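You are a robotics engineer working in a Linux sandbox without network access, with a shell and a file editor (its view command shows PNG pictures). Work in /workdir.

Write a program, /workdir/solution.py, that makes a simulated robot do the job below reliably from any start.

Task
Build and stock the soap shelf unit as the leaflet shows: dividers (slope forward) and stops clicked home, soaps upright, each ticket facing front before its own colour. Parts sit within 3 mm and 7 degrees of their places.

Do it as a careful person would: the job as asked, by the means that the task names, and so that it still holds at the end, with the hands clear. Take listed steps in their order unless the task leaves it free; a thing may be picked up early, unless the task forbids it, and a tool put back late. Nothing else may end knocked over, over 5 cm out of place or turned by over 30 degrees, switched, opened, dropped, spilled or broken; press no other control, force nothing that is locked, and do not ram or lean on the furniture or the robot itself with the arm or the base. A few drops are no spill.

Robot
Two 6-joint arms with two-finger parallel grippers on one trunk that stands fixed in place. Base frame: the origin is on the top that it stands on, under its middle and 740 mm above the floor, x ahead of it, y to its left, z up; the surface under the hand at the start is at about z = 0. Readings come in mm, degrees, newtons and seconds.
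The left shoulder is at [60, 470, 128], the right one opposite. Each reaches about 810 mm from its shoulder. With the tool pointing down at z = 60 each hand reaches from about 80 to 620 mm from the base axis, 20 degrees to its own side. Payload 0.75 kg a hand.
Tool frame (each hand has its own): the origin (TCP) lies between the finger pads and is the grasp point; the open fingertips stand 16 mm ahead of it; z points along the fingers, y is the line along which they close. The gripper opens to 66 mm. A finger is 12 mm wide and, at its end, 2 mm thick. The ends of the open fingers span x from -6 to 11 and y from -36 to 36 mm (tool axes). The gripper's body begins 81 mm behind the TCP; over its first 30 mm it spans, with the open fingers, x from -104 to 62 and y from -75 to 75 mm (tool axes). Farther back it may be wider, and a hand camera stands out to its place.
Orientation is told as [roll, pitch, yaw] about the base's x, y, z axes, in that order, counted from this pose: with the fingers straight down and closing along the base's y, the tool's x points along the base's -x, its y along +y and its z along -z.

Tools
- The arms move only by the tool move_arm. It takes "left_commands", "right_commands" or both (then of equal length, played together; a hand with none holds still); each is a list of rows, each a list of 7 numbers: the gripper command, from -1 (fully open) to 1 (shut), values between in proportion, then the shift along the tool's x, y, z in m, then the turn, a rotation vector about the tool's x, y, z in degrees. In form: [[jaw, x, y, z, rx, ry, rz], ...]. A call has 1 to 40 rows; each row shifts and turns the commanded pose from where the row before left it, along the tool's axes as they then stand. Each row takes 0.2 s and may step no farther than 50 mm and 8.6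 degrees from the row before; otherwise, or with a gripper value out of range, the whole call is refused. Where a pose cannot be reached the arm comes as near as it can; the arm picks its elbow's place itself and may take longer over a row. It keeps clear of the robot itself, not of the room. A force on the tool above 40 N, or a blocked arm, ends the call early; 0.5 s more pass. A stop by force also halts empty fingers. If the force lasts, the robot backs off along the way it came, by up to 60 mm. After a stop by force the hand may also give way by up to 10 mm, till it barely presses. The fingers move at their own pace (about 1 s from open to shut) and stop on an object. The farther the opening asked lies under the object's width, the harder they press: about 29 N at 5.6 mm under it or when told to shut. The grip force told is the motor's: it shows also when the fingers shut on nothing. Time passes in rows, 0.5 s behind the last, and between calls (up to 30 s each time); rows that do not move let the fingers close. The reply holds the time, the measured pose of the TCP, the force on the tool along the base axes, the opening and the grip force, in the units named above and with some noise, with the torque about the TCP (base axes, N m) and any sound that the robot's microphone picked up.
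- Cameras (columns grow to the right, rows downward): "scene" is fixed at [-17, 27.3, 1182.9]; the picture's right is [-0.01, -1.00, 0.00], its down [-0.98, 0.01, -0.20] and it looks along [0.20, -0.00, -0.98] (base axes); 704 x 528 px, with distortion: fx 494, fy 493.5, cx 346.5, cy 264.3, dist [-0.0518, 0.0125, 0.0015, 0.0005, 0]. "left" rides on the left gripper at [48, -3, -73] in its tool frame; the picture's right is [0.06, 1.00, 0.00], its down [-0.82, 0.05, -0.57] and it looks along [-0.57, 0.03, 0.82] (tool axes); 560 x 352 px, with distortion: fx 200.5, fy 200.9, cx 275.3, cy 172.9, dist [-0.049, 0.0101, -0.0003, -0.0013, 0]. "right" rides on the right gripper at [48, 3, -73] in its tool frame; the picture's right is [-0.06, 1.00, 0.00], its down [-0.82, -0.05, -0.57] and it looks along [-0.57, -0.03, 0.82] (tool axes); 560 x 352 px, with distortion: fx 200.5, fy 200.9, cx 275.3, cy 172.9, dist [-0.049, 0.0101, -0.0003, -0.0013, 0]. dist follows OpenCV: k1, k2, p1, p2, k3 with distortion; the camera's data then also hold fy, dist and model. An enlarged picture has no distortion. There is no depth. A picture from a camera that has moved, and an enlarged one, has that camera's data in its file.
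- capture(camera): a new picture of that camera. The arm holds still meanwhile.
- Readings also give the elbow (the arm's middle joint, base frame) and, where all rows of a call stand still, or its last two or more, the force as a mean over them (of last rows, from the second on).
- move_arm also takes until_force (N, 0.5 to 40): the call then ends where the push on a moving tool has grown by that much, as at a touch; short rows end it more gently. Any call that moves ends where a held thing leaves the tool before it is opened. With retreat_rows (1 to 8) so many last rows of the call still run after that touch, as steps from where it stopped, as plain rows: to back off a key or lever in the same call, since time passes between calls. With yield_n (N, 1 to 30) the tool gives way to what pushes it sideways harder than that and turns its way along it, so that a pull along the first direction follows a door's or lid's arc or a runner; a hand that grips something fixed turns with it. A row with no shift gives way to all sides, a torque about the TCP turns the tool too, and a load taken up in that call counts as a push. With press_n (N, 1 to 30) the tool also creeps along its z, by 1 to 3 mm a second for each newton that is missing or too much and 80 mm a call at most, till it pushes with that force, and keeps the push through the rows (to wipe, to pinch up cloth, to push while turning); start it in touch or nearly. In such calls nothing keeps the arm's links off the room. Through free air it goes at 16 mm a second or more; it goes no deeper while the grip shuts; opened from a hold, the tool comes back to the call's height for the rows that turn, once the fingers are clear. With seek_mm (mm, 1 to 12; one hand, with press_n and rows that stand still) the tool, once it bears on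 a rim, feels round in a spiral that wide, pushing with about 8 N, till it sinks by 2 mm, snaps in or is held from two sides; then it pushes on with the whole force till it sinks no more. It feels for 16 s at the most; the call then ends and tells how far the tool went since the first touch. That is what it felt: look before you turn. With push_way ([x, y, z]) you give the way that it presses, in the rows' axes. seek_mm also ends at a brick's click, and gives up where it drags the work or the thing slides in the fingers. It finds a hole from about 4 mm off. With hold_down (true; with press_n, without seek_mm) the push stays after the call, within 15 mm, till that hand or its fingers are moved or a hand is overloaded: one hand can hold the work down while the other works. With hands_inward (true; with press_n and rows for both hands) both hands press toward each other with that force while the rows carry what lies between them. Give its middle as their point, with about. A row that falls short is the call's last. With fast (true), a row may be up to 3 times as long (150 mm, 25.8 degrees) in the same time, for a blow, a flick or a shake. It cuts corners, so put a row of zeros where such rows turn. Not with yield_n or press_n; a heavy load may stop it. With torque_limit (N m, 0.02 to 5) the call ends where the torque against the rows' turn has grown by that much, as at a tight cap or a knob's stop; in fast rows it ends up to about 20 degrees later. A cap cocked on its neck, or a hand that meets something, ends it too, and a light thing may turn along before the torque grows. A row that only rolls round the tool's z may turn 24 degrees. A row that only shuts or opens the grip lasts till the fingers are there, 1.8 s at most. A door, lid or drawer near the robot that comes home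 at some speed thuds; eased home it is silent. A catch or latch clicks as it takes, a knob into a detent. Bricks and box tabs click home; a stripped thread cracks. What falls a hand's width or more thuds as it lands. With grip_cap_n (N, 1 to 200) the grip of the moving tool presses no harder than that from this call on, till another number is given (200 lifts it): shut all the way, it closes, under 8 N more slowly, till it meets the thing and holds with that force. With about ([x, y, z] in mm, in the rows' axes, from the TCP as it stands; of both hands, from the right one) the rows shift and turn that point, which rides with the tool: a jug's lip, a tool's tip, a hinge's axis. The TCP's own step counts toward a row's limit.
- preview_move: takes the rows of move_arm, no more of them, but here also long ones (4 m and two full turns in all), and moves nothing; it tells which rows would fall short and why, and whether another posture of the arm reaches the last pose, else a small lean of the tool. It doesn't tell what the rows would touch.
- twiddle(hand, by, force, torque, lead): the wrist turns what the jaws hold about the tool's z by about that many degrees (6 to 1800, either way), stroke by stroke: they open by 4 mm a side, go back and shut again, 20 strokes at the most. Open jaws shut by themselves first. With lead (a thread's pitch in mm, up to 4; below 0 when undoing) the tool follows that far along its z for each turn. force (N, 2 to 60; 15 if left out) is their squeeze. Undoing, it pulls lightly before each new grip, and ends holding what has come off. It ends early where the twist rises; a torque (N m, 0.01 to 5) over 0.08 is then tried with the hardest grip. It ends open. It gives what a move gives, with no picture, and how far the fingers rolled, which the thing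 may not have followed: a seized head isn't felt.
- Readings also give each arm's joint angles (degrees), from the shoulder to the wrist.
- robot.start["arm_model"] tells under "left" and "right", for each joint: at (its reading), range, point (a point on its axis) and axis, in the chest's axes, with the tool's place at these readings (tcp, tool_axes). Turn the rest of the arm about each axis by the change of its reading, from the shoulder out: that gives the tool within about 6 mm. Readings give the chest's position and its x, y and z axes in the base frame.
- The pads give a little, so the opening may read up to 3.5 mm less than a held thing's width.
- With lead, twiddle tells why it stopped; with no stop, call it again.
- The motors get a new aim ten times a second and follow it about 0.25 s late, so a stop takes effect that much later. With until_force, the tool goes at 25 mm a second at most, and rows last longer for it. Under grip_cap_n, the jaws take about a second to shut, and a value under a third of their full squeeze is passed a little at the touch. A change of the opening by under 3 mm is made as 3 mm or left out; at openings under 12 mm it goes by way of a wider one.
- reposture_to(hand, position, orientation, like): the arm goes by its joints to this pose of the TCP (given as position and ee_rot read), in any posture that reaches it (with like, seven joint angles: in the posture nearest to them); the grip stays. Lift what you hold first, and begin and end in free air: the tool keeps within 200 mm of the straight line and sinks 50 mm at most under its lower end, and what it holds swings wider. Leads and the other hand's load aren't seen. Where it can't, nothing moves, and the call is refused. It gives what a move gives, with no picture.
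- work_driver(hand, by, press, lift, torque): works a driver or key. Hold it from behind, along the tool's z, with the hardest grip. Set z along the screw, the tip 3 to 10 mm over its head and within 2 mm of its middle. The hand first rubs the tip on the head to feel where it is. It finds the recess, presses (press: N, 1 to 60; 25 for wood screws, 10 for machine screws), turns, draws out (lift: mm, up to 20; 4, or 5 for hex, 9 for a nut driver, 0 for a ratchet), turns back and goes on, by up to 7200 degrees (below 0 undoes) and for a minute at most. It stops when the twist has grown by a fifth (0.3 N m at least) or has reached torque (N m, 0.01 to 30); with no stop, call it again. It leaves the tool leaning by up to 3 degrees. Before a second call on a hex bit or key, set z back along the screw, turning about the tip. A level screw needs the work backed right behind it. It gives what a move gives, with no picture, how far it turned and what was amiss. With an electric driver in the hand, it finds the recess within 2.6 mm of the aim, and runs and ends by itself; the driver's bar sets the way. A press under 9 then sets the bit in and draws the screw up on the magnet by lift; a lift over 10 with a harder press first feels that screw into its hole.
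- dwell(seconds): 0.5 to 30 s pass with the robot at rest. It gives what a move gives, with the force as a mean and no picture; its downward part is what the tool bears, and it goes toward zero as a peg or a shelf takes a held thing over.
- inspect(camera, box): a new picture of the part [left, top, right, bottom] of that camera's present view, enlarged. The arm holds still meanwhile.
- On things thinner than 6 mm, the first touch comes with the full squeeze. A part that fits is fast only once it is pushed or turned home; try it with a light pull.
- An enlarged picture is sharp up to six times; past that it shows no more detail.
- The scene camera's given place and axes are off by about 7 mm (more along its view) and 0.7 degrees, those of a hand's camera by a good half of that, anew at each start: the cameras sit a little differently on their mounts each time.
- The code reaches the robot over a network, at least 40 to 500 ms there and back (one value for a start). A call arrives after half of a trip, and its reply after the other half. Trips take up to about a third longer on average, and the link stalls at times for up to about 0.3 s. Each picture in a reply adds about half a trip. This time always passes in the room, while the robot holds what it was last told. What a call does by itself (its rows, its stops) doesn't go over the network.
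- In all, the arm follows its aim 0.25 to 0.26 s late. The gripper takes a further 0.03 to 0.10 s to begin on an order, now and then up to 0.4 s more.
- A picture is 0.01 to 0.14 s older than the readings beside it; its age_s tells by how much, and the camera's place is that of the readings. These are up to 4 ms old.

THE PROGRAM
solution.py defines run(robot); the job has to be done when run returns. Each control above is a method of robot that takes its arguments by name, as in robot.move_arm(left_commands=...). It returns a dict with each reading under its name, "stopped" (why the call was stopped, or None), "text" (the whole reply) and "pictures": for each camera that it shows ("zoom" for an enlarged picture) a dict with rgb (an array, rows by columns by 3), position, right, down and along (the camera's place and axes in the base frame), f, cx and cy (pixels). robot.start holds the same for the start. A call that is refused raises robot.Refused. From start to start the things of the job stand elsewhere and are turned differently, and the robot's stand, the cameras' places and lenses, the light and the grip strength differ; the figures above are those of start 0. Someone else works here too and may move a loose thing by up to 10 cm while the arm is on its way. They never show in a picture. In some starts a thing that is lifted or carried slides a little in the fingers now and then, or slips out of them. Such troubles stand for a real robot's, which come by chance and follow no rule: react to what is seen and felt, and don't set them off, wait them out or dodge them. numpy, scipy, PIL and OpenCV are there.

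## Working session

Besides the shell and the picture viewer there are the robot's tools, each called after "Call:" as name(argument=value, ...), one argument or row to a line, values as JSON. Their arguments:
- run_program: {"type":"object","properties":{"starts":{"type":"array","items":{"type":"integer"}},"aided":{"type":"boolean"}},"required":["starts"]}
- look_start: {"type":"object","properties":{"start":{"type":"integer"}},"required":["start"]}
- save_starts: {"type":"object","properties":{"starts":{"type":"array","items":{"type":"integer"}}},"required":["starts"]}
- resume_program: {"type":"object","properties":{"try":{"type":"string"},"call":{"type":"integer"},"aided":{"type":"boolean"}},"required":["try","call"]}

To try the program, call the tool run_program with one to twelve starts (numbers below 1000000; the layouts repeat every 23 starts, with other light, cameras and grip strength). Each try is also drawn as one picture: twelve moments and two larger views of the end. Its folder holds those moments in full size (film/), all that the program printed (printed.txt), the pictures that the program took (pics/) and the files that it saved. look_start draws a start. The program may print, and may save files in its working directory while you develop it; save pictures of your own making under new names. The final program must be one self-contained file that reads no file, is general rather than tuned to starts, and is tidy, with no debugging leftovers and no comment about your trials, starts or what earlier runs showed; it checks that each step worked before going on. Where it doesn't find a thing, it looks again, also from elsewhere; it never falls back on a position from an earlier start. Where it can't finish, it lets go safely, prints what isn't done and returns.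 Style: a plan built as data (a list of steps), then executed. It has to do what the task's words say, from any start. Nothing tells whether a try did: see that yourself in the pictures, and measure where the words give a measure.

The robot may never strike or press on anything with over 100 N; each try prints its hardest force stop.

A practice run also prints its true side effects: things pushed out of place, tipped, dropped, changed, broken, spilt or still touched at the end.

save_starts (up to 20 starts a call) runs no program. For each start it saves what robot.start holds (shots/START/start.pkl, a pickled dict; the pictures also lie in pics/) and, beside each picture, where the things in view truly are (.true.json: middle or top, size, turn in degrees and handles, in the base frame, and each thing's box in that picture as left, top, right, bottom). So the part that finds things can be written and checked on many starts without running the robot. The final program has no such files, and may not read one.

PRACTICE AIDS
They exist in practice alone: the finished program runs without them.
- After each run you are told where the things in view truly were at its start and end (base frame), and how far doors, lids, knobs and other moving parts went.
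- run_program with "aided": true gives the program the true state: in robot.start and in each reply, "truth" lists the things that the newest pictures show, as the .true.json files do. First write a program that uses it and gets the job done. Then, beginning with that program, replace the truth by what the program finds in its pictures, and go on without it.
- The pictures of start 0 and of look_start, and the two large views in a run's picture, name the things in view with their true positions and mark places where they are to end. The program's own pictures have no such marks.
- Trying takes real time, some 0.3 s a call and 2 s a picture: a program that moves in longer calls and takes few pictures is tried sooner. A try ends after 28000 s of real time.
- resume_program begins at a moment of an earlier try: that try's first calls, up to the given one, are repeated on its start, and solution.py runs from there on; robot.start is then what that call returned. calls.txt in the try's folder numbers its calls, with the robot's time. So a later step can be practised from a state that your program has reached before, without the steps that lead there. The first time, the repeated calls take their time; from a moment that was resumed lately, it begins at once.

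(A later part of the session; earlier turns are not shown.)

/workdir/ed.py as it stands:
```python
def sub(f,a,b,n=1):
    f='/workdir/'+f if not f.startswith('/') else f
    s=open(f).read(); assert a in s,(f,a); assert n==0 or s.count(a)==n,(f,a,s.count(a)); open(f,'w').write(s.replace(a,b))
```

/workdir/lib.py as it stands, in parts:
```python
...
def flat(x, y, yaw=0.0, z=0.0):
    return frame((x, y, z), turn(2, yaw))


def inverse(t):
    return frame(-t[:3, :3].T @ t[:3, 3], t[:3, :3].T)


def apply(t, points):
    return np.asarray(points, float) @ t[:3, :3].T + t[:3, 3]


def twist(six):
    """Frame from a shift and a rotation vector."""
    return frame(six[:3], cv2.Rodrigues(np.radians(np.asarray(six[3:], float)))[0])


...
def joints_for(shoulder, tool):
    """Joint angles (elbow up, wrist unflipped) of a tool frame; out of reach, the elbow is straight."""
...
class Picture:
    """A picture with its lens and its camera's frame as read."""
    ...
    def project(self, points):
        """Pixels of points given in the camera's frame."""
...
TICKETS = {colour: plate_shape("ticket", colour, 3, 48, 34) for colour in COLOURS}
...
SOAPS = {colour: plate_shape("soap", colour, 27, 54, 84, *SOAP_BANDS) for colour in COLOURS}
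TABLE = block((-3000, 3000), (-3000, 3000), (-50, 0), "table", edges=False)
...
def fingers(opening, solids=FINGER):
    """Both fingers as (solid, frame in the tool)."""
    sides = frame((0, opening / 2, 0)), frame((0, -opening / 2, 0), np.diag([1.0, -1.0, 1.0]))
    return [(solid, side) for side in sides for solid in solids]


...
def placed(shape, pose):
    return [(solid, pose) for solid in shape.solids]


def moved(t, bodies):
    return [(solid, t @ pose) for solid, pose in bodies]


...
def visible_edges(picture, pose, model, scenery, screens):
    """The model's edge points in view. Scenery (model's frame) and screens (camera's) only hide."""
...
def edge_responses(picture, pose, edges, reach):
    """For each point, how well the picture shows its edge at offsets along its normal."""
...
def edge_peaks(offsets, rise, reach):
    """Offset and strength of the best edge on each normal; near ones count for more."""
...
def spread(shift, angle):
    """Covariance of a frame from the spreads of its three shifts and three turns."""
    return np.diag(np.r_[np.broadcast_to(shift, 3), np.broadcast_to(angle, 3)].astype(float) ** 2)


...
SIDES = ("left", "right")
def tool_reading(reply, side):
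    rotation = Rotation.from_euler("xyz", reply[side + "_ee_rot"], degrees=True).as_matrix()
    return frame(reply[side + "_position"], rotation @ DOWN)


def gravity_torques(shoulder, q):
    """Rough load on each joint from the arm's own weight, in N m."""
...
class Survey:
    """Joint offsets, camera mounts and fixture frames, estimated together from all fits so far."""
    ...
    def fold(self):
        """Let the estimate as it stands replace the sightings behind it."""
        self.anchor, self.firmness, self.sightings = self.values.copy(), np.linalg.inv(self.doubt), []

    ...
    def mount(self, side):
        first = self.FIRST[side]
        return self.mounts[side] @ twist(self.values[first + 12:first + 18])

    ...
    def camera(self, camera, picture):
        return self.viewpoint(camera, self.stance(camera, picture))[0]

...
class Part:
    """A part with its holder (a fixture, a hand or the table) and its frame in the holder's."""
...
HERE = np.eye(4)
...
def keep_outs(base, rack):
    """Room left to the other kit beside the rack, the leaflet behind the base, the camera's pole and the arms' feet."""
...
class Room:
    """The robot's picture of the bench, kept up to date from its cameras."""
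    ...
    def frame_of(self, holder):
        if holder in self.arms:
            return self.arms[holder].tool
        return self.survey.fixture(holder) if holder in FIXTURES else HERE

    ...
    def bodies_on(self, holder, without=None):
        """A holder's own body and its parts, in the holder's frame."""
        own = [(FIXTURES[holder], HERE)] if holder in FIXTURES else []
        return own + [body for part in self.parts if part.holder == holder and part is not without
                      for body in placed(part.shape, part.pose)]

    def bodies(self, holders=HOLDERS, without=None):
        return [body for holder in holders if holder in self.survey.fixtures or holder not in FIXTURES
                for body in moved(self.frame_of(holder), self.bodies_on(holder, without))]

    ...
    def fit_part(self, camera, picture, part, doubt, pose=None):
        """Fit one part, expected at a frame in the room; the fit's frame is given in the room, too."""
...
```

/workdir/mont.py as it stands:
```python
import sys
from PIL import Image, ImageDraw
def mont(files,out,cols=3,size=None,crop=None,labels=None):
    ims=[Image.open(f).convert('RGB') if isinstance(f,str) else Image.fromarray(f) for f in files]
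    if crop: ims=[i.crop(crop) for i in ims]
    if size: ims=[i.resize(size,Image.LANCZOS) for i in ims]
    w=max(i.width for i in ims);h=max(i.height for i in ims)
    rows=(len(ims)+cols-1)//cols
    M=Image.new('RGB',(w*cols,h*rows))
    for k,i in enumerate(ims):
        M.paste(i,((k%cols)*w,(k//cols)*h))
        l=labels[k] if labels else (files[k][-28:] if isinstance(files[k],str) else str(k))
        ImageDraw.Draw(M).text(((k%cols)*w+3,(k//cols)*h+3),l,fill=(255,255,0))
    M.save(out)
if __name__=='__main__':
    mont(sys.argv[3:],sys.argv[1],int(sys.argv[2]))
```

```bash
cd /workdir && for s in 4 0 5; do echo == $s; grep -v "^  *File\|^    [a-z~]" runs/007_start$s/log.txt | grep -B32 -m1 "TROUBLE" | cut -c1-190; done
```

```text
== 4
 416   638   jaw 34 33.60 0.00 [-0.1 -0.2 -0.3  0.1 -0.1 -0.1]
 417   640   go [-0.4  0.1  1.5 -0.4  0.   0.1]
 418   640   fit left base [-0.4 -0.3  0.1  0.  -0.1 -0.1] 1224 0.70
 418   640   part soap [ 0.  -0.2 -1.4 -0.7  0.   0.2] 111 0.97 true-believed [0.3 1.  0. ] yaw -90.0 tilt 0
 418   640   put False
 418   640 STEP END front green soap True
 418   640 STEP front pink soap
 421   646   part soap [1.4 0.9 0.  0.4 0.3 1.1] 147 0.45 true-believed [-0.8 -0.2  0. ] yaw -129.0 tilt 0
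 421   646 soaps [('g', 239, -233, 145), ('p', 399, -229, 118), ('o', 424, -134, 71), ('o', 188, -374, 52)]
 421   646 HOP right table [ 398.7 -229.3] -> base [-12.2   0. ] 27/15/-0 yaw -90 0.03
 422   651   travel [-2.   1.4 -0.6  0.3  0.1  0.6]
 423   651   part soap [-0.7 -2.7 -1.2  0.2  0.  -0.3] 120 0.95 true-believed [3.3 0.3 0. ] yaw 28.0 tilt 0
 424   653   go [-3.  -1.8 -3.7 -0.2  0.6 -0.3]
 425   653   part soap [ 0.  -0.2 -1.2  0.2  0.  -0.1] 119 0.94 true-believed [ 0.6 -0.3  0. ] yaw 28.0 tilt 0
 426   654   settle 1 [-2.8 -1.7 -3.7 -0.2  0.6 -0.4] -> [ 0.6  0.1  0.4  0.3  0.2 -0.4]
 427   657   go [-0.9 -1.8 -1.3 -0.1  0.5 -0.3]
 428   658   settle 1 [-0.9 -1.8 -1.3 -0.1  0.5 -0.3] -> [0.3 0.2 1.  0.2 0.3 0.2]
 429   658   part soap [ 0.  -0.1 -1.2  0.1  0.   0. ] 121 0.90 true-believed [ 0.4 -0.4  0. ] yaw 28.0 tilt 0
 430   660   jaw 0 27.20 0.70 [-0.9  0.2  0.   0.  -0.3  0. ]
 431   662   go [ 2.8  0.9  6.9  0.3 -0.6 -0.2]
 431   662   held [ 0.  -0.2  1.   0.2  0.   0. ]
 432   667   travel [ 1.1 -2.  -1.2  0.2  0.4 -0.3]
 433   667   fit right base [-0.2  0.3 -0.2  0.1  0.1 -0.2] 418 0.51
 433   667   hold 26.80 true-believed [ 0.7 -2.1  1.8] yaw 91.0 tilt 0
 434   669   go [-0.7  0.8  2.4  0.6  0.1  0.1]
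 435   669   fit right base [ 0.   0.3  0.1  0.3 -0.1  0. ] 491 0.56
 435   669   hold 26.80 true-believed [ 0.8 -2.7  1.6] yaw 90.0 tilt 1
 442   677   settle 7 [-0.7  0.6  2.6  0.7  0.   0.2] -> [ 1.3  2.9  3.2  1.3  0.4 -0.1]
 443   680   go [ -1.2  -9.  -15.9  -2.4   0.8  -0.2]
 444   682   go [ -1.7  -8.2 -15.9  -2.4   1.1  -0.7]
 445   685   go [-0.4 -0.7 -1.8  0.   0.2  0. ]
 446   685   fit right base [-0.2  0.1 -0.7 -0.1  0.1 -0.3] 357 0.42
 446   685 TROUBLE put the base is not where it was
== 0
 394   647   travel [-2.4  0.7  0.5 -0.2  0.8 -0.1]
 395   647   part soap [ 2.6  3.3 -0.6  0.1  0.  -1.1] 126 1.00 true-believed [-1.  -3.6  0. ] yaw 58.0 tilt 0
 396   649   go [ 0.2 -0.1 -0.4  0.2  0.  -0.2]
 397   649   part soap [ 0.  -0.3 -0.5  0.   0.  -0.1] 123 0.98 true-believed [ 2.9 -2.2  0. ] yaw 58.0 tilt 0
 397   649   settle 0 [ 0.3  0.  -0.3  0.3  0.  -0.3] -> [ 0.3  0.  -0.3  0.3  0.  -0.3]
 398   652   go [-2.2 -2.5 -0.9 -0.6  0.   0.2]
 400   654   settle 2 [-2.2 -2.5 -0.9 -0.6  0.   0.2] -> [-0.1 -0.7 -0.9 -0.7 -0.5 -0.3]
 401   654   part soap [-0.2  0.5 -0.6  0.3  0.  -0.1] 131 0.90 true-believed [ 2.7 -2.4  0. ] yaw 58.0 tilt 0
 402   656   jaw 0 28.50 0.00 [ 0.2  0.7  0.3 -0.1  0.1 -0.1]
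 403   658   go [ 5.5 -0.2  7.3 -0.3 -1.7  0. ]
 403   658   held [ 0.   1.6 -1.   0.6  0.   0. ]
 404   664   travel [-1.6  1.3  1.4  0.9  0.3 -0.2]
 405   664   fit right base [-0.1  0.  -0.3  0.   0.  -0.1] 682 0.58
 405   664   hold 26.80 true-believed [ 4.7 -1.4  1.4] yaw 90.0 tilt 2
 406   666   go [0.3 1.2 4.1 0.6 0.1 0.4]
 407   666   fit right base [ 0.   0.1 -0.3  0.   0.  -0.1] 740 0.63
 407   666   hold 26.80 true-believed [ 4.6 -1.5  1.3] yaw 89.0 tilt 2
 411   671   settle 4 [0.4 1.2 4.  0.7 0.1 0.4] -> [-0.7  0.7 -1.2  0.2  0.7  0.1]
 412   675   go [-3.  -2.8 -4.8 -0.9  0.6  0.3]
 413   676   go [-3.8 -2.4 -4.9 -0.6  0.7  0.1]
 414   678   go [-0.5 -1.4 -3.  -0.3  0.2  0.2]
 415   680   jaw 34 33.80 0.10 [-0.7 -1.1 -1.7  0.2  0.  -0.1]
 416   682   go [-0.2 -0.6 -1.9 -0.2  0.1 -0.2]
 417   682   fit right base [-0.5  0.   0.1 -0.1  0.3  0. ] 1092 0.62
 417   682   part soap [-0.3 -0.6 -0.4  1.3 -0.7 -0.6] 108 0.98 true-believed [5.  0.9 0. ] yaw 89.0 tilt 0
 417   682   put False
 417   682 STEP END front orange soap True
 417   682 STEP back green soap
 420   687   part soap [-2.3 -0.3 -0.5 -0.4 -0.3 -0.7] 144 0.39 true-believed [ 0.3 -0.8  0. ] yaw 88.0 tilt 0
 421   687   part soap [ 3.3  1.2 -0.2  0.4  1.   6.7] 140 0.38 true-believed [-2.4 -1.3  0. ] yaw -95.0 tilt 0
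 422   687   part soap [ 0.5  2.  -0.1 -0.6  0.4  5.1] 127 0.34 true-believed [-0.3  2.5  0. ] yaw 179.0 tilt 0
 422   687 soaps []
 422   687 TROUBLE carry_out no soap was found
== 5
 193   330   travel [ 0.4 -1.1  0.3  0.2 -0.2 -0.2]
 194   330   fit left rack [-0.5 -0.2 -0.5  0.   0.  -0.1] 361 0.88
 194   330   part back stop [-0.1 -0.1 -0.4  0.1  0.2 -0.1] 119 0.76 
 195   333   go [ 0.7 -0.9  2.3 -0.4 -0.3 -0.2]
 196   334   settle 1 [ 0.7 -0.9  2.3 -0.4 -0.3 -0.2] -> [ 0.3  0.5  0.5 -0.3 -0.4  0.2]
 197   334   fit left rack [ 0.3  0.2 -0.1  0.   0.   0. ] 327 0.86
 197   334   part back stop [-0.3 -0.3 -0.6  0.1  0.3 -0.2] 104 0.70 
 198   336   jaw 0 3.00 30.10 [-0.2  0.  -0.2 -0.1  0.  -0.3]
 199   338   go [ 1.2 -0.1  0.3 -0.1 -0.1 -0.3]
 199   338   held [ 0.   0.4  0.8 -0.4  0.   0. ]
 200   343   travel [-1.6  0.9  1.6 -0.2  0.  -0.3]
 201   343   fit left base [-0.2  0.1 -0.2  0.1  0.1  0. ] 453 0.61
 201   343   hold 3.00 
 202   346   go [-1.   0.2 -1.6  0.2  0.3 -0.1]
 203   346   fit left base [-0.1  0.1 -0.1  0.1  0.   0. ] 403 0.60
 203   346   hold 3.00 
 210   356   settle 7 [-1.   0.2 -1.4  0.2  0.2 -0.2] -> [-0.1  0.7 -0.9  0.5  0.   0. ]
 211   358   go [-2.8  4.1 -6.5  1.   0.7  0. ]
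 212   360   go [ -2.9   8.1 -11.6   1.9   0.6  -0.1]
 213   361   go [-2.3  5.4 -5.5  1.3  0.5  0. ]
 214   361   fit left base [-0.2 -0.1 -0.1  0.1  0.1  0. ] 402 0.62
 214   361   hold 3.00 
 219   368   settle 5 [-2.3  5.2 -5.6  1.3  0.6  0.1] -> [-0.3  0.4  1.1  0.5 -0.1  0. ]
 220   370   go [-0.6  0.4 -3.1  0.6  0.2 -0.3]
 221   371   push 12 [ 2.5 -1.1  4.3  0.1  0.1  0.2] [  9.2 -20.3  18.2]
 222   372   !! stopped in row 2 (left hand): the force on the tool passed its limit at 40 N (the readings are from after the stop); the commanded pose is now the measured one snap []
 222   372   push 18 [ 0.2  0.2  0.9 -0.1 -0.2  0.1] [-0.6  2.5 -1.5]
 223   374   push 0 [ 0.1  0.1  0.   0.1 -0.3 -0.1] [ 11.1 -17.7   3. ]
 224   375   jaw 13 13.00 0.60 [ 1.8 -2.7  5.4  0.5 -0.2 -0.2]
 225   378   go [ 1.3 -1.7 -0.8  0.3  0.   0.1]
 226   378   fit left base [-0.2  0.3  0.   0.1  0.1  0. ] 425 0.50
 226   378   part back stop [-0.6  0.  -0.2  0.1  0.6  0.5] 40 0.32 
 226   378 TROUBLE put a back stop is not where it was
```

```bash
cd /workdir && cat >> dev.py <<'E'
class Run:
    """restore the program's state at a picture call"""
    def __init__(s,d):
        s.d=glob.glob('/workdir/runs/%s*'%d)[0];s.L=pickle.load(open(s.d+'/log.pkl','rb'))
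    def pic(s,n,name=None):
        import lib
        ps=s.L[n][2]['pictures'];name=name or list(ps)[0];p=dict(ps[name]);p['rgb']=np.array(Image.open('%s/pics/%03d_%s.png'%(s.d,n,name)).convert('RGB'));return p
    def cam(s,n): return s.L[n][1]['camera']
    def room(s,n):
        import lib
        st=dict(s.L[0][2]);st['pictures']={k:s.pic(0,k) for k in st['pictures']}
        R=lib.Room(type('F',(),dict(start=st)));S=s.L[n][3]
        R.survey.values=S['values'].copy();R.survey.doubt=S['doubt'].astype(float);R.survey.fixtures=S['fixtures'];R.survey.fold()
        sh=lambda k:lib.TICKETS[k[1:]] if k[0]=='T' else lib.SOAPS[k[1:]] if k[0]=='S' else getattr(lib,k)
        R.parts=[lib.Part(sh(k),h,p.copy(),home) for k,h,p,home in S['parts']]
        for h,a in R.arms.items():
            for k,v in S['arms'][h].items(): setattr(a,k,v)
            a.load=next((p for p in R.parts if p.holder==h),None)
        if S['fixtures']: R.surroundings=lib.keep_outs(R.frame_of('base'),R.frame_of('rack'))
        return R
    def pics(s): return [i for i,e in enumerate(s.L) if e[0] in('capture','inspect')]
def show(p,pose,model,scenery=(),screens=(),scale=1.5,img=None,size=None):
    import lib
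    if size: scale=size/max(p.size)
    e=lib.visible_edges(p,pose,list(model),list(scenery),list(screens))
    if img is None:
        im=p.rgb.astype(float);g=150/np.percentile(im,80);img=cv2.resize(np.clip(im*g,0,255).astype(np.uint8),None,fx=scale,fy=scale,interpolation=cv2.INTER_CUBIC)
    if len(e.points)==0: return img
    px,nm,off,rise=lib.edge_responses(p,pose,e,1.5);f,st=lib.edge_peaks(off,rise,1.5);blur=0.25+0.1*p.focal[0]/lib.apply(pose,e.points)[:,2]
    for u,g in zip(px,(abs(f)<2.5*blur)&(st>.08)):
        u=(u+.5)*scale-.5;cv2.circle(img,(int(u[0]*16),int(u[1]*16)),11,(0,255,0) if g else (255,0,0),-1,cv2.LINE_AA,4)
    return img
def showall(r,n,scale=1.3,size=None):
    import lib
    R=r.room(n);p=lib.Picture(r.pic(n));c=r.cam(n);V=lib.inverse(R.survey.camera(c,p));held=R.bodies([c]) if c in R.arms else []
    scr=lib.moved(lib.inverse(R.survey.mount(c)),lib.fingers(R.arms[c].width)) if c in R.arms else []
    if held: held=lib.moved(lib.inverse(V)@lib.inverse(R.survey.mount(c)),R.bodies_on(c))
    return show(p,V,R.bodies()+held,[(lib.TABLE,lib.HERE)],scr,scale,size=size)
E
cat > /tmp/v1.py <<'E'
import sys; sys.path.insert(0,'/workdir')
from dev import *; from lib import *
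ims=[]
for d,ns in(('007_start0',(420,421,422)),('007_start4',(23,24,27))):
    r=Run(d)
    for n in ns:
        R=r.room(n);p=Picture(r.pic(n));V=R.survey.camera('scene',p)
        t=min((t for t in r.L[n][2]['truth'] if 'soap' in t['name']),key=lambda t:np.linalg.norm(p.project(apply(inverse(V),t['centre']))-p.size/2))
        part=Part(SOAPS[t['name'].split()[0]],'table',flat(*t['centre'][:2],t['yaw']+90));R.parts=[]
        f=R.fit_part('scene',p,part,spread((8,8,1),(.5,.5,12)));print(f.share,p.size,p.focal)
        ims.append(show(p,inverse(V)@f.pose,placed(part.shape,HERE),[(TABLE,HERE)],size=400))
mont(ims,'/workdir/m1.png',3)
r=Run('007_start4');r5=Run('007_start5')
mont([showall(r,446),showall(r,425),showall(r5,214),showall(r5,226)],'/workdir/m2.png',2)
E
python3 /tmp/v1.py
```

```text
Traceback (most recent call last):
  File "/tmp/v1.py", line 7, in <module>
    R=r.room(n);p=Picture(r.pic(n));V=R.survey.camera('scene',p)
                          ~~~~~^^^
  File "/workdir/dev.py", line 54, in pic
    ps=s.L[n][2]['pictures'];name=name or list(ps)[0];p=dict(ps[name]);p['rgb']=np.array(Image.open('%s/pics/%03d_%s.png'%(s.d,n,name)).convert('RGB'));return p
                                                                                         ~~~~~~~~~~^^^^^^^^^^^^^^^^^^^^^^^^^^^^^^^^^^^^
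FileNotFoundError: [Errno 2] No such file or directory: '/workdir/runs/007_start0/pics/420_zoom.png'
```

View /workdir/m1.png

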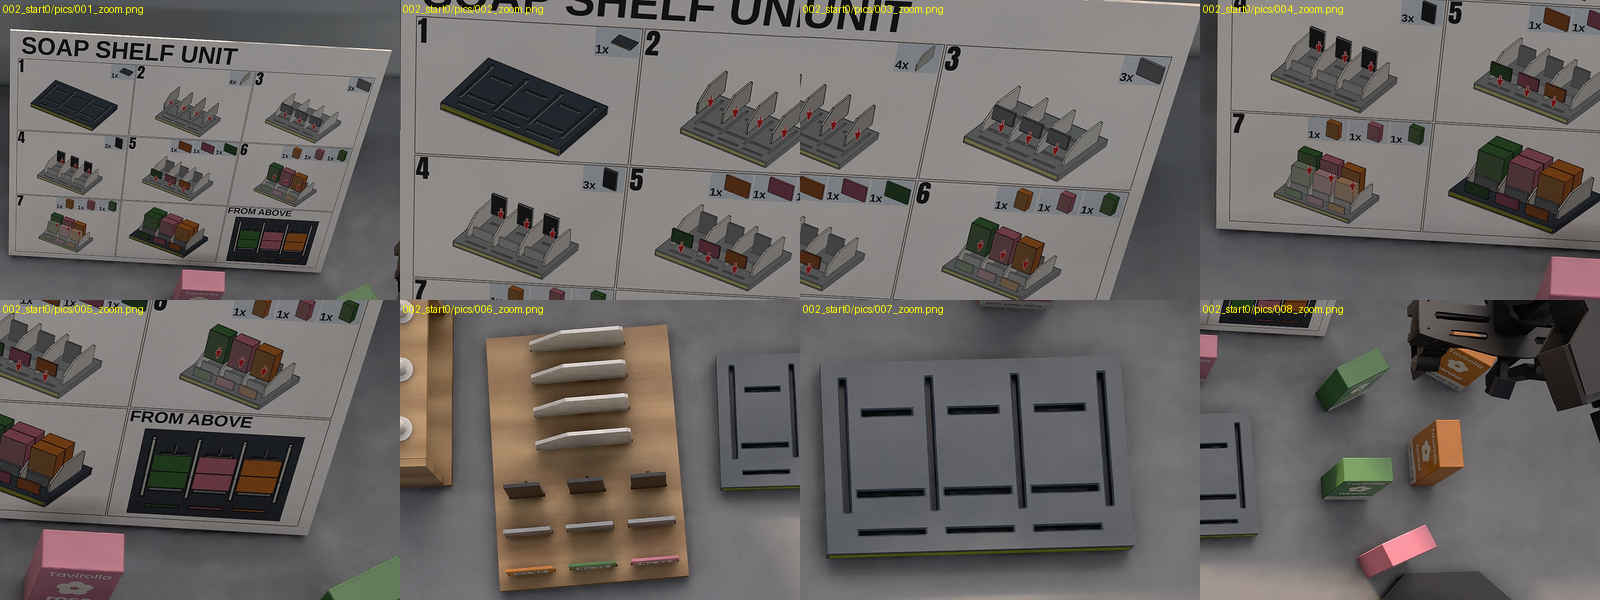

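View /workdir/m2.png

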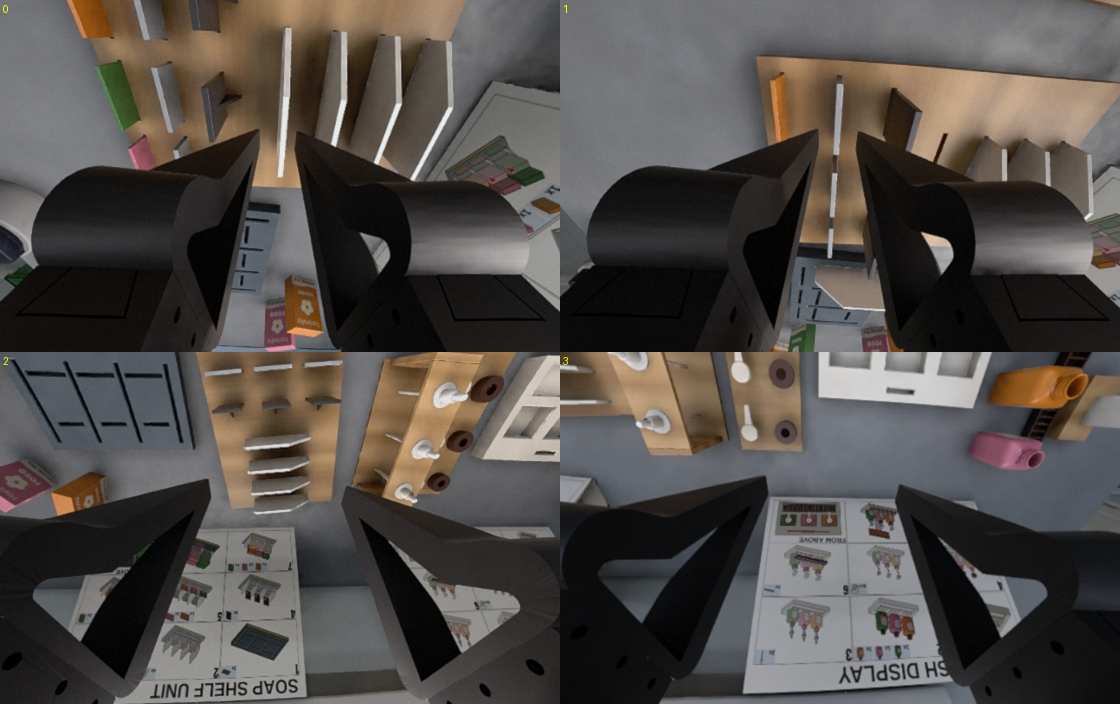

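```bash
cd /workdir && for s in 0 4 5; do ls runs/007_start$s/pics/*.png | sed 's/.*\///;s/.png//' | tr '\n' ' ' | cut -c1-2500; echo; done; tail -5 runs/007_start0/calls.txt
```

```text
000_left 000_right 000_scene 003_scene 004_zoom 005_zoom 008_right 009_zoom 012_right 014_right 019_left 020_zoom 023_left 025_left 028_scene 029_zoom 030_zoom 031_zoom 032_zoom 033_zoom 034_zoom 037_right 039_right 045_right 047_right 056_right 058_right 062_right 068_right 070_right 079_right 081_right 085_right 090_right 092_right 101_right 105_left 109_left 114_left 116_left 125_left 129_right 131_right 136_right 138_right 154_right 156_right 163_right 168_right 170_right 181_right 184_left 191_left 195_left 198_left 202_left 206_right 210_right 214_right 216_right 227_right 229_right 234_right 238_right 240_right 252_right 254_right 257_right 262_right 264_right 273_right 275_right 280_right 284_right 287_right 296_right 298_right 306_right 310_right 312_right 319_right 322_right 328_right 332_right 334_right 342_right 352_right 354_right 361_right 366_right 368_right 374_right 376_scene 377_zoom 378_zoom 379_zoom 381_right 383_right 387_right 391_right 393_right 406_right 408_scene 409_zoom 410_zoom 411_zoom 413_right 415_right 420_right 424_right 426_right 433_right 435_scene 436_zoom 437_zoom 438_zoom 440_right 442_right 446_right 450_right 452_right 463_right 465_scene 466_zoom 467_zoom 468_zoom 

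000_left 000_right 000_scene 004_scene 005_zoom 006_zoom 009_right 010_zoom 012_right 015_right 020_left 021_zoom 023_left 026_left 029_scene 030_zoom 031_zoom 032_zoom 033_zoom 034_zoom 035_zoom 038_left 041_left 047_left 049_left 055_left 060_right 063_right 068_right 071_right 080_right 084_left 089_left 094_left 096_left 112_left 115_left 120_left 125_left 127_left 134_left 137_left 141_left 146_left 148_left 157_left 159_left 161_left 166_left 168_left 180_left 189_left 191_left 196_left 200_left 202_left 210_left 212_left 215_left 219_left 221_left 230_left 232_left 235_left 240_left 242_left 250_left 256_left 269_left 272_left 275_left 279_left 281_left 289_left 295_left 303_left 306_left 309_left 313_left 315_left 324_left 326_left 329_left 333_left 335_left 343_left 349_left 356_left 360_right 364_right 368_right 370_right 377_right 380_left 384_left 388_left 391_left 402_left 414_left 417_left 421_left 425_left 427_left 433_left 435_scene 436_zoom 437_zoom 439_left 441_left 447_left 454_left 456_left 464_left 466_scene 467_zoom 469_right 471_right 475_right 479_right 481_right 493_right 

000_left 000_right 000_scene 004_scene 005_zoom 006_zoom 009_right 010_zoom 013_right 015_right 020_left 021_zoom 024_left 026_left 029_scene 030_zoom 031_zoom 032_zoom 033_zoom 034_zoom 035_zoom 038_left 041_left 047_left 049_left 055_left 060_right 065_right 070_right 072_right 085_right 089_left 094_left 099_left 101_left 111_left 114_left 118_left 123_left 125_left 138_left 140_left 144_left 149_left 151_left 159_left 162_left 166_left 171_left 173_left 182_left 184_left 187_left 192_left 194_left 201_left 204_left 207_left 211_left 214_left 225_left 228_left 231_left 235_left 237_left 249_left 262_left 

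418 687.1 s move_arm
419 687.3 s capture
420 687.6 s inspect
421 688.1 s inspect
422 688.5 s inspect
```

```bash
cd /workdir && python3 - <<'E'
from ed import sub
sub('dev.py',"s.L=pickle.load(open(s.d+'/log.pkl','rb'))","s.L=pickle.load(open(s.d+'/log.pkl','rb'));fs=sorted((f for f in glob.glob(s.d+'/pics/*.png') if '/000_' not in f),key=lambda f:int(f.split('/')[-1].split('_')[0]));s.files=dict(zip(s.pics(),fs));assert len(fs)==len(s.pics()),(len(fs),len(s.pics()))")
sub('dev.py',"Image.open('%s/pics/%03d_%s.png'%(s.d,n,name))","Image.open(s.files[n] if n else '%s/pics/000_%s.png'%(s.d,name))")
E
python3 /tmp/v1.py
```

```text
0.3870967741935484 [704 525] [5783.8 5783.8]
0.37735849056603776 [704 525] [5114.6 5114.6]
0.5121293800539084 [704 525] [4556.5 4556.5]
0.5040431266846361 [704 525] [5306.6 5306.6]
0.45454545454545453 [704 525] [4576.9 4576.9]
0.9008264462809917 [704 525] [4195.9 4195.9]
```

View /workdir/m1.png

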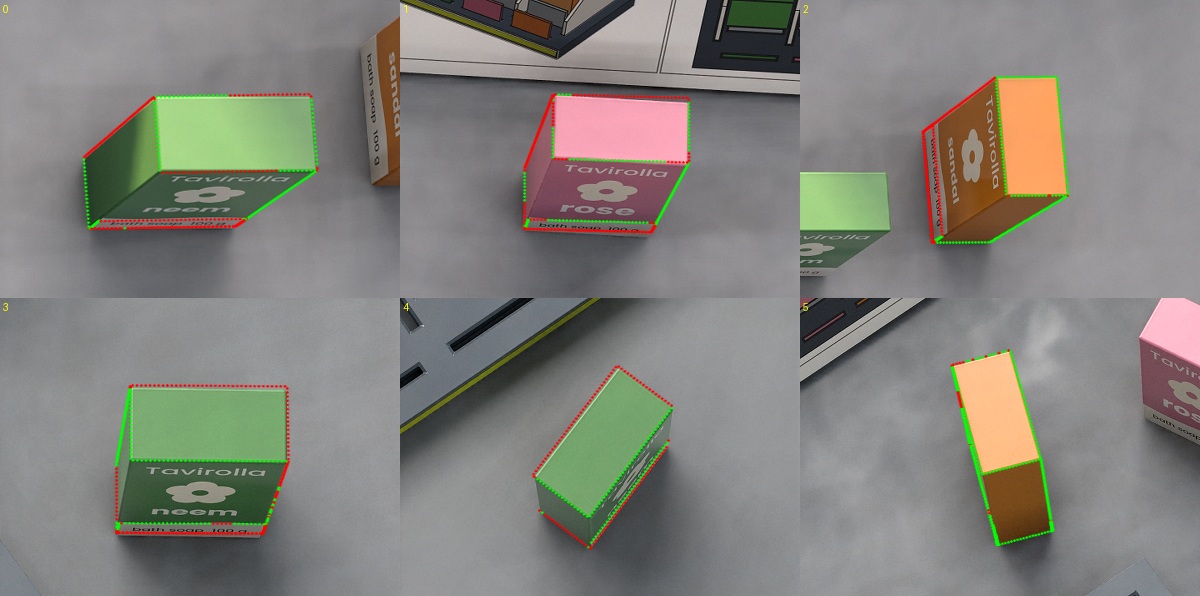

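View /workdir/m2.png

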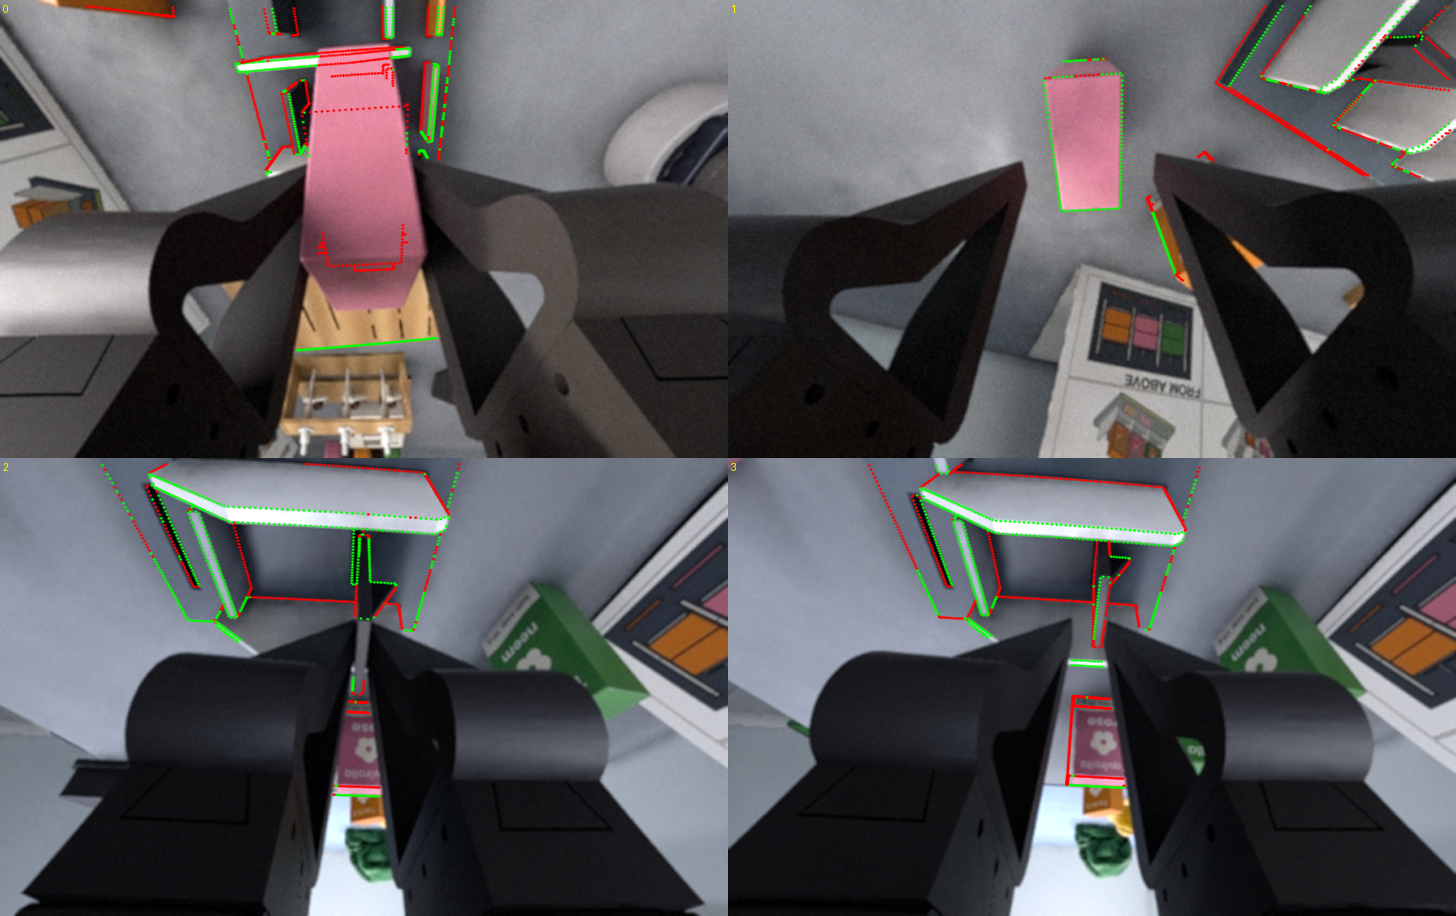

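```bash
cd /workdir && cat > /tmp/j1.py <<'E'
import sys; sys.path.insert(0,'/workdir')
from dev import *; from lib import *
def moves(r):
    L=r.L;S=Survey.__new__(Survey);st=L[0][2];sh={s:np.array(st['chest position'])+st['arm_model'][s]['point'][1] for s in SIDES}
    C={s:tool_reading(st,s) for s in SIDES};Q={s:joints_for(sh[s],C[s]) for s in SIDES};out=[]
    for n,(name,k,c,_) in enumerate(L):
        if name!='move_arm':continue
        s='left' if 'left_commands' in k else 'right';us=[joints_for(sh[s],C[s])]
        for row in k[s+'_commands']:
            C[s]=C[s]@twist(np.r_[row[1:4]*1000,row[4:]]);us.append(joints_for(sh[s],C[s]))
        q=joints_for(sh[s],tool_reading(c,s));out.append(dict(n=n,s=s,us=np.array(us),q0=Q[s],q=q,w=c[s+'_gripper_width'],g=gravity_torques(sh[s],q),stop=c['stopped'],t=c['time'],F=c[s+'_ft_force']))
        if c['stopped']:C[s]=tool_reading(c,s)
        for x in SIDES: Q[x]=joints_for(sh[x],tool_reading(c,x))
    return out
if __name__=='__main__':
  for d,a,b in(('007_start4',430,446),('007_start5',202,220)):
    for m in moves(Run(d)):
        if a<=m['n']<=b: print(m['n'],len(m['us'])-1,'u-q0',m['us'][-1]-m['q0'],'dq',m['q']-m['q0'],'u-q',m['us'][-1]-m['q'])
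E
python3 /tmp/j1.py
```

```text
430 5 u-q0 [ 0.07 -0.02  0.04 -0.19 -0.16 -0.12] dq [ 0.04 -0.02  0.03 -0.06 -0.3   0.07] u-q [ 0.04 -0.    0.01 -0.12  0.15 -0.19]
431 6 u-q0 [ 0.04 -1.82 -1.83  0.03  2.94 -0.37] dq [-0.   -0.54 -1.06  0.21  2.58 -0.32] u-q [ 0.04 -1.29 -0.77 -0.19  0.36 -0.05]
432 24 u-q0 [ 27.89   7.83 -25.59   0.21  17.47 -35.28] dq [ 28.16   7.57 -26.45  -0.2   18.01 -34.82] u-q [-0.27  0.26  0.86  0.4  -0.54 -0.46]
434 4 u-q0 [-0.49 -1.39  3.15  0.86 -2.56  0.19] dq [-0.19  0.06  2.16  0.15 -1.82  0.42] u-q [-0.3  -1.45  0.99  0.71 -0.74 -0.23]
436 3 u-q0 [-0.16 -1.69  0.49  0.28 -0.47 -0.34] dq [ 0.03 -0.12  0.17 -0.04  0.04  0.04] u-q [-0.19 -1.57  0.32  0.32 -0.51 -0.38]
437 3 u-q0 [-0.1  -0.72 -0.22  0.28 -0.47 -0.34] dq [ 0.02  0.04 -0.18 -0.24 -0.07  0.04] u-q [-0.12 -0.76 -0.04  0.51 -0.4  -0.38]
438 2 u-q0 [ 0.08 -0.72  0.45  0.28 -0.47 -0.34] dq [ 0.19  0.03 -0.2  -0.09  0.13 -0.1 ] u-q [-0.11 -0.75  0.65  0.37 -0.6  -0.24]
439 2 u-q0 [-0.04 -0.72  0.45  0.28 -0.47 -0.  ] dq [ 0.14 -0.05  0.09 -0.24 -0.24  0.16] u-q [-0.18 -0.67  0.36  0.51 -0.23 -0.17]
440 2 u-q0 [-0.09 -0.72  0.45  0.28  0.    0.  ] dq [ 0.04 -0.    0.06 -0.   -0.06  0.04] u-q [-0.13 -0.71  0.38  0.28  0.06 -0.04]
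441 2 u-q0 [-0.2  -0.72  0.45  0.28  0.24 -0.25] dq [ 0.06 -0.01  0.57 -0.06  0.07  0.07] u-q [-0.27 -0.71 -0.13  0.33  0.17 -0.32]
442 3 u-q0 [-0.2  -0.72 -0.85  0.28  0.59 -0.25] dq [-0.03 -0.11 -0.04  0.05  0.28 -0.04] u-q [-0.17 -0.61 -0.81  0.22  0.31 -0.21]
443 13 u-q0 [ -0.23   1.21   8.74   1.54 -10.68  -0.14] dq [  0.09  -0.32   7.27   1.2  -10.47  -0.17] u-q [-0.32  1.53  1.47  0.34 -0.21  0.03]
444 8 u-q0 [-0.45  1.73  1.92 -0.37 -0.87 -0.16] dq [ 0.05 -0.04  0.85 -0.26 -0.93 -0.37] u-q [-0.5   1.77  1.07 -0.11  0.06  0.21]
445 11 u-q0 [-0.94  0.02 -8.7   0.25 11.03 -0.21] dq [-0.55 -0.04 -8.47 -0.24 11.04  0.18] u-q [-0.39  0.06 -0.22  0.48 -0.01 -0.39]
202 10 u-q0 [ -0.11  -0.44  12.07  -1.2  -11.36   2.09] dq [ -0.04  -0.66  11.05  -0.36 -10.64   1.6 ] u-q [-0.08  0.22  1.02 -0.84 -0.72  0.49]
204 3 u-q0 [-0.21 -1.11  1.22 -0.64 -0.48  0.3 ] dq [-0.04  0.03  0.41 -0.01  0.06  0.03] u-q [-0.17 -1.14  0.81 -0.63 -0.53  0.28]
205 3 u-q0 [-0.11 -1.11 -0.36 -0.64 -0.48  0.3 ] dq [ 0.   -0.02 -0.67 -0.12  0.04  0.04] u-q [-0.12 -1.09  0.31 -0.52 -0.51  0.26]
206 3 u-q0 [-0.11 -1.11  1.3  -0.64 -0.48  0.3 ] dq [-0.02  0.03  0.5   0.06  0.04 -0.06] u-q [-0.1  -1.13  0.8  -0.7  -0.52  0.36]
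207 2 u-q0 [-0.11 -1.11  0.51 -0.64 -1.06  0.3 ] dq [-0.02  0.07 -0.5   0.    0.07 -0.08] u-q [-0.09 -1.18  1.02 -0.64 -1.13  0.38]
208 3 u-q0 [-0.11 -1.11  1.02 -0.64 -0.66  0.66] dq [ 0.03 -0.18  1.15 -0.18 -0.63  0.6 ] u-q [-0.15 -0.93 -0.13 -0.46 -0.03  0.06]
209 3 u-q0 [-0.01 -1.11 -0.56 -0.64 -0.66 -0.26] dq [ 0.    0.   -0.21 -0.14 -0.56 -0.19] u-q [-0.01 -1.11 -0.34 -0.5  -0.11 -0.08]
210 2 u-q0 [ 0.09 -1.11 -0.15 -0.64  0.17  0.03] dq [ 0.1  -0.07 -0.3  -0.02  0.64 -0.04] u-q [-0.01 -1.04  0.15 -0.61 -0.47  0.06]
211 5 u-q0 [-0.22  0.89  0.88 -0.3  -2.27  0.18] dq [-0.1   0.43  0.34  0.36 -1.56  0.06] u-q [-0.11  0.46  0.53 -0.67 -0.71  0.12]
212 6 u-q0 [-0.05  0.65  1.15 -1.02 -1.51  0.24] dq [ 0.04  0.11 -0.05 -0.57 -0.79  0.12] u-q [-0.09  0.54  1.2  -0.46 -0.72  0.13]
213 4 u-q0 [-0.09 -2.55 -1.22 -0.01  2.57 -0.43] dq [ 0.01 -0.3  -1.47  0.27  2.37 -0.19] u-q [-0.1  -2.25  0.25 -0.28  0.19 -0.24]
215 3 u-q0 [-0.08 -1.11  1.17 -0.64 -0.78  0.03] dq [-0.04 -0.1   0.29  0.04 -0.35 -0.12] u-q [-0.04 -1.01  0.88 -0.68 -0.43  0.15]
216 3 u-q0 [ 0.05 -1.11  1.46 -0.64  0.12  0.03] dq [ 0.05 -0.02  0.05 -0.06  0.75  0.09] u-q [-0.   -1.09  1.4  -0.58 -0.63 -0.06]
217 3 u-q0 [-0.07 -1.11  1.81 -0.64 -0.89  0.03] dq [ 0.03  0.1   0.98 -0.05 -0.31  0.  ] u-q [-0.1  -1.21  0.82 -0.59 -0.57  0.02]
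218 3 u-q0 [-0.07 -1.11 -0.22 -0.64 -0.89  0.03] dq [ 0.08 -0.03 -1.2  -0.2   0.14  0.06] u-q [-0.15 -1.08  0.98 -0.44 -1.03 -0.03]
219 3 u-q0 [-0.07 -1.11  2.08 -0.64 -0.89  0.03] dq [ 0.02 -0.03  1.15  0.01 -0.39  0.08] u-q [-0.1  -1.07  0.93 -0.65 -0.49 -0.06]
220 4 u-q0 [-0.31  0.81  1.6  -0.14 -2.08 -0.12] dq [-0.08 -0.05  1.42  0.19 -1.66 -0.16] u-q [-0.23  0.86  0.18 -0.32 -0.43  0.03]
```

```bash
cd /workdir && cat > /tmp/j2.py <<'E'
import sys; sys.path.insert(0,'/workdir')
from dev import *; from lib import *
np.set_printoptions(precision=3)
r=Run('007_start5');L=r.L;st=L[0][2]
idle=[e[2] for e in L[85:220] if e[0]=='move_arm' and 'left_commands' in e[1]]
for k in('right_position','right_ee_rot','right_joint angles','right_elbow'): a=np.array([c[k] for c in idle]);print(k,a.mean(0),a.std(0))
sh={s:np.array(st['chest position'])+st['arm_model'][s]['point'][1] for s in SIDES}
D=np.array([np.delete(c['left_joint angles'],[]) if len(c['left_joint angles'])==6 else 0 for c in idle[:1]]);print(idle[0]['left_joint angles'],joints_for(sh['left'],tool_reading(idle[0],'left')))
print(st['arm_model']['left'])
E
python3 /tmp/j2.py
```

```text
right_position [ 299.617 -520.354  255.813] [0.113 0.05  0.152]
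right_ee_rot [ 1.57   0.389 -9.837] [0.046 0.031 0.048]
right_joint angles [-13.1   -21.059   0.    106.1     1.5    95.5    -3.172] [0.    0.064 0.    0.    0.    0.    0.045]
right_elbow [   8.865 -458.004  429.092] [0.173 0.019 0.038]
[66.2, 43.5, 0.0, 54.8, -4.9, 81.2, 60.4] [-66.197  43.394  54.772   4.95   81.324 -60.501]
{'at': [49.35, 1.68, 0.0, 78.72, -0.02, 100.16, 49.32], 'range': [[-175.0, 175.0], [-104.0, 70.0], [0.0, 0.0], [2.0, 178.0], [-175.0, 175.0], [-105.0, 126.0], [-175.0, 175.0]], 'point': [[60.0, 470.0, -48.0], [60.0, 470.0, 0.0], [60.0, 470.0, 0.0], [104.5, 418.2, 298.2], [233.0, 268.6, 331.5], [297.2, 193.8, 348.2], [296.6, 194.6, 243.5]], 'axis': [[0.0, 0.0, -1.0], [0.7587, 0.6515, 0.0], [0.0, 0.0, 0.0], [0.7587, 0.6515, 0.0], [-0.6423, 0.748, -0.1669], [0.7586, 0.6515, 0.0003], [0.0061, -0.0076, 1.0]], 'slides': [False, False, False, False, False, False, False], 'tcp': [296.1, 195.3, 148.5], 'tool_axes': [[-1.0, -0.0003, 0.0053], [-0.0002, 1.0, 0.0076], [-0.0053, 0.0076, -1.0]]}
```

```bash
cd /workdir && cat > /tmp/j3.py <<'E'
import sys; sys.path.insert(0,'/workdir');sys.path.insert(0,'/tmp')
from j1 import *
J=lambda c,s:np.delete(c[s+'_joint angles'],2)*[-1,1,1,-1,1,-1]
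r=Run('007_start5');M=moves(r)
for m in M:
    if 202<=m['n']<=220: print(m['n'],'J',J(r.L[m['n']][2],m['s']),'q-J',m['q']-J(r.L[m['n']][2],m['s']),'u-J',m['us'][-1]-J(r.L[m['n']][2],m['s']))
for d in('007_start0','007_start4','007_start5'):
    r=Run(d);M=moves(r)
    for s in SIDES:
        e=np.array([m['q']-J(r.L[m['n']][2],s) for m in M if m['s']==s]);print(d,s,e.mean(0),e.std(0))
E
python3 /tmp/j3.py
```

```text
202 J [-61.4  43.1  52.8  -7.3  72.   36.7] q-J [ 0.04 -0.2   0.26 -0.1  -0.02 -0.06] u-J [-0.03  0.03  1.28 -0.94 -0.74  0.43]
204 J [-61.4  43.1  53.3  -7.4  72.1  36.7] q-J [ 0.   -0.16  0.17 -0.01 -0.06 -0.03] u-J [-0.17 -1.3   0.98 -0.64 -0.59  0.25]
205 J [-61.4  43.1  52.5  -7.4  72.2  36.7] q-J [ 0.01 -0.18  0.3  -0.13 -0.13  0.01] u-J [-0.11 -1.27  0.61 -0.65 -0.64  0.27]
206 J [-61.4  43.1  53.2  -7.4  72.1  36.7] q-J [-0.01 -0.16  0.1  -0.06  0.02 -0.05] u-J [-0.11 -1.29  0.9  -0.77 -0.5   0.31]
207 J [-61.4  43.1  52.8  -7.5  72.1  36.7] q-J [-0.03 -0.08 -0.    0.04  0.08 -0.13] u-J [-0.13 -1.26  1.01 -0.6  -1.05  0.25]
208 J [-61.4  43.   53.7  -7.6  71.6  37.1] q-J [-0.   -0.16  0.25 -0.04 -0.05  0.07] u-J [-0.15 -1.09  0.12 -0.5  -0.08  0.13]
209 J [-61.4  43.   53.5  -7.7  71.1  37. ] q-J [-0.   -0.16  0.24 -0.08 -0.11 -0.02] u-J [-0.01 -1.27 -0.11 -0.58 -0.21 -0.09]
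210 J [-61.3  43.   53.   -7.8  71.9  37. ] q-J [-0.   -0.23  0.44 -0.   -0.27 -0.05] u-J [-0.01 -1.26  0.59 -0.62 -0.74  0.01]
211 J [-61.4  43.3  53.7  -7.4  70.   37. ] q-J [-0.   -0.09  0.08 -0.04  0.08  0.01] u-J [-0.12  0.37  0.62 -0.7  -0.64  0.13]
212 J [-61.4  43.5  53.5  -7.9  69.3  37. ] q-J [ 0.03 -0.18  0.24 -0.1  -0.01  0.13] u-J [-0.05  0.36  1.44 -0.56 -0.74  0.25]
213 J [-61.4  43.2  52.   -7.7  71.7  36.9] q-J [ 0.05 -0.18  0.26 -0.03 -0.04  0.03] u-J [-0.05 -2.43  0.52 -0.31  0.15 -0.2 ]
215 J [-61.4  43.2  52.2  -7.7  71.4  36.9] q-J [ 0.01 -0.28  0.35  0.01 -0.09 -0.09] u-J [-0.03 -1.29  1.24 -0.67 -0.52  0.06]
216 J [-61.3  43.1  52.3  -7.7  72.2  36.9] q-J [-0.04 -0.2   0.31 -0.04 -0.14 -0.01] u-J [-0.04 -1.29  1.71 -0.63 -0.77 -0.07]
217 J [-61.3  43.1  53.5  -7.7  71.7  36.9] q-J [-0.01 -0.1   0.09 -0.1   0.05 -0.  ] u-J [-0.11 -1.3   0.91 -0.68 -0.53  0.02]
218 J [-61.2  43.1  52.2  -7.9  71.9  37. ] q-J [-0.03 -0.12  0.19 -0.09 -0.01 -0.05] u-J [-0.18 -1.21  1.17 -0.53 -1.04 -0.08]
219 J [-61.2  43.1  53.4  -8.   71.6  37.1] q-J [-0.   -0.16  0.14  0.02 -0.11 -0.06] u-J [-0.1  -1.23  1.07 -0.63 -0.6  -0.12]
220 J [-61.3  43.   54.8  -7.8  69.9  36.9] q-J [ 0.02 -0.11  0.16  0.   -0.06 -0.02] u-J [-0.21  0.75  0.34 -0.32 -0.49  0.01]
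007_start0 left [ 0.   -0.15  0.09  0.    0.02 -0.03] [0.04 0.05 0.09 0.05 0.06 0.06]
007_start0 right [110.9   -0.13   0.08   5.07   0.02 -39.07] [43.44  0.05  0.08 12.19  0.07 97.17]
007_start4 left [ 0.01 -0.16  0.15 -0.01 -0.03 -0.03] [0.04 0.05 0.1  0.05 0.07 0.06]
007_start4 right [107.06  -0.1    0.05  -1.51   0.02  16.66] [43.26  0.04  0.05  3.1   0.04 70.01]
007_start5 left [ 0.01 -0.14  0.13 -0.02 -0.01 -0.03] [0.04 0.05 0.08 0.05 0.06 0.06]
007_start5 right [105.84  -0.09   0.06  -4.71   0.01 100.01] [50.22  0.05  0.05  5.58  0.06 53.81]
```

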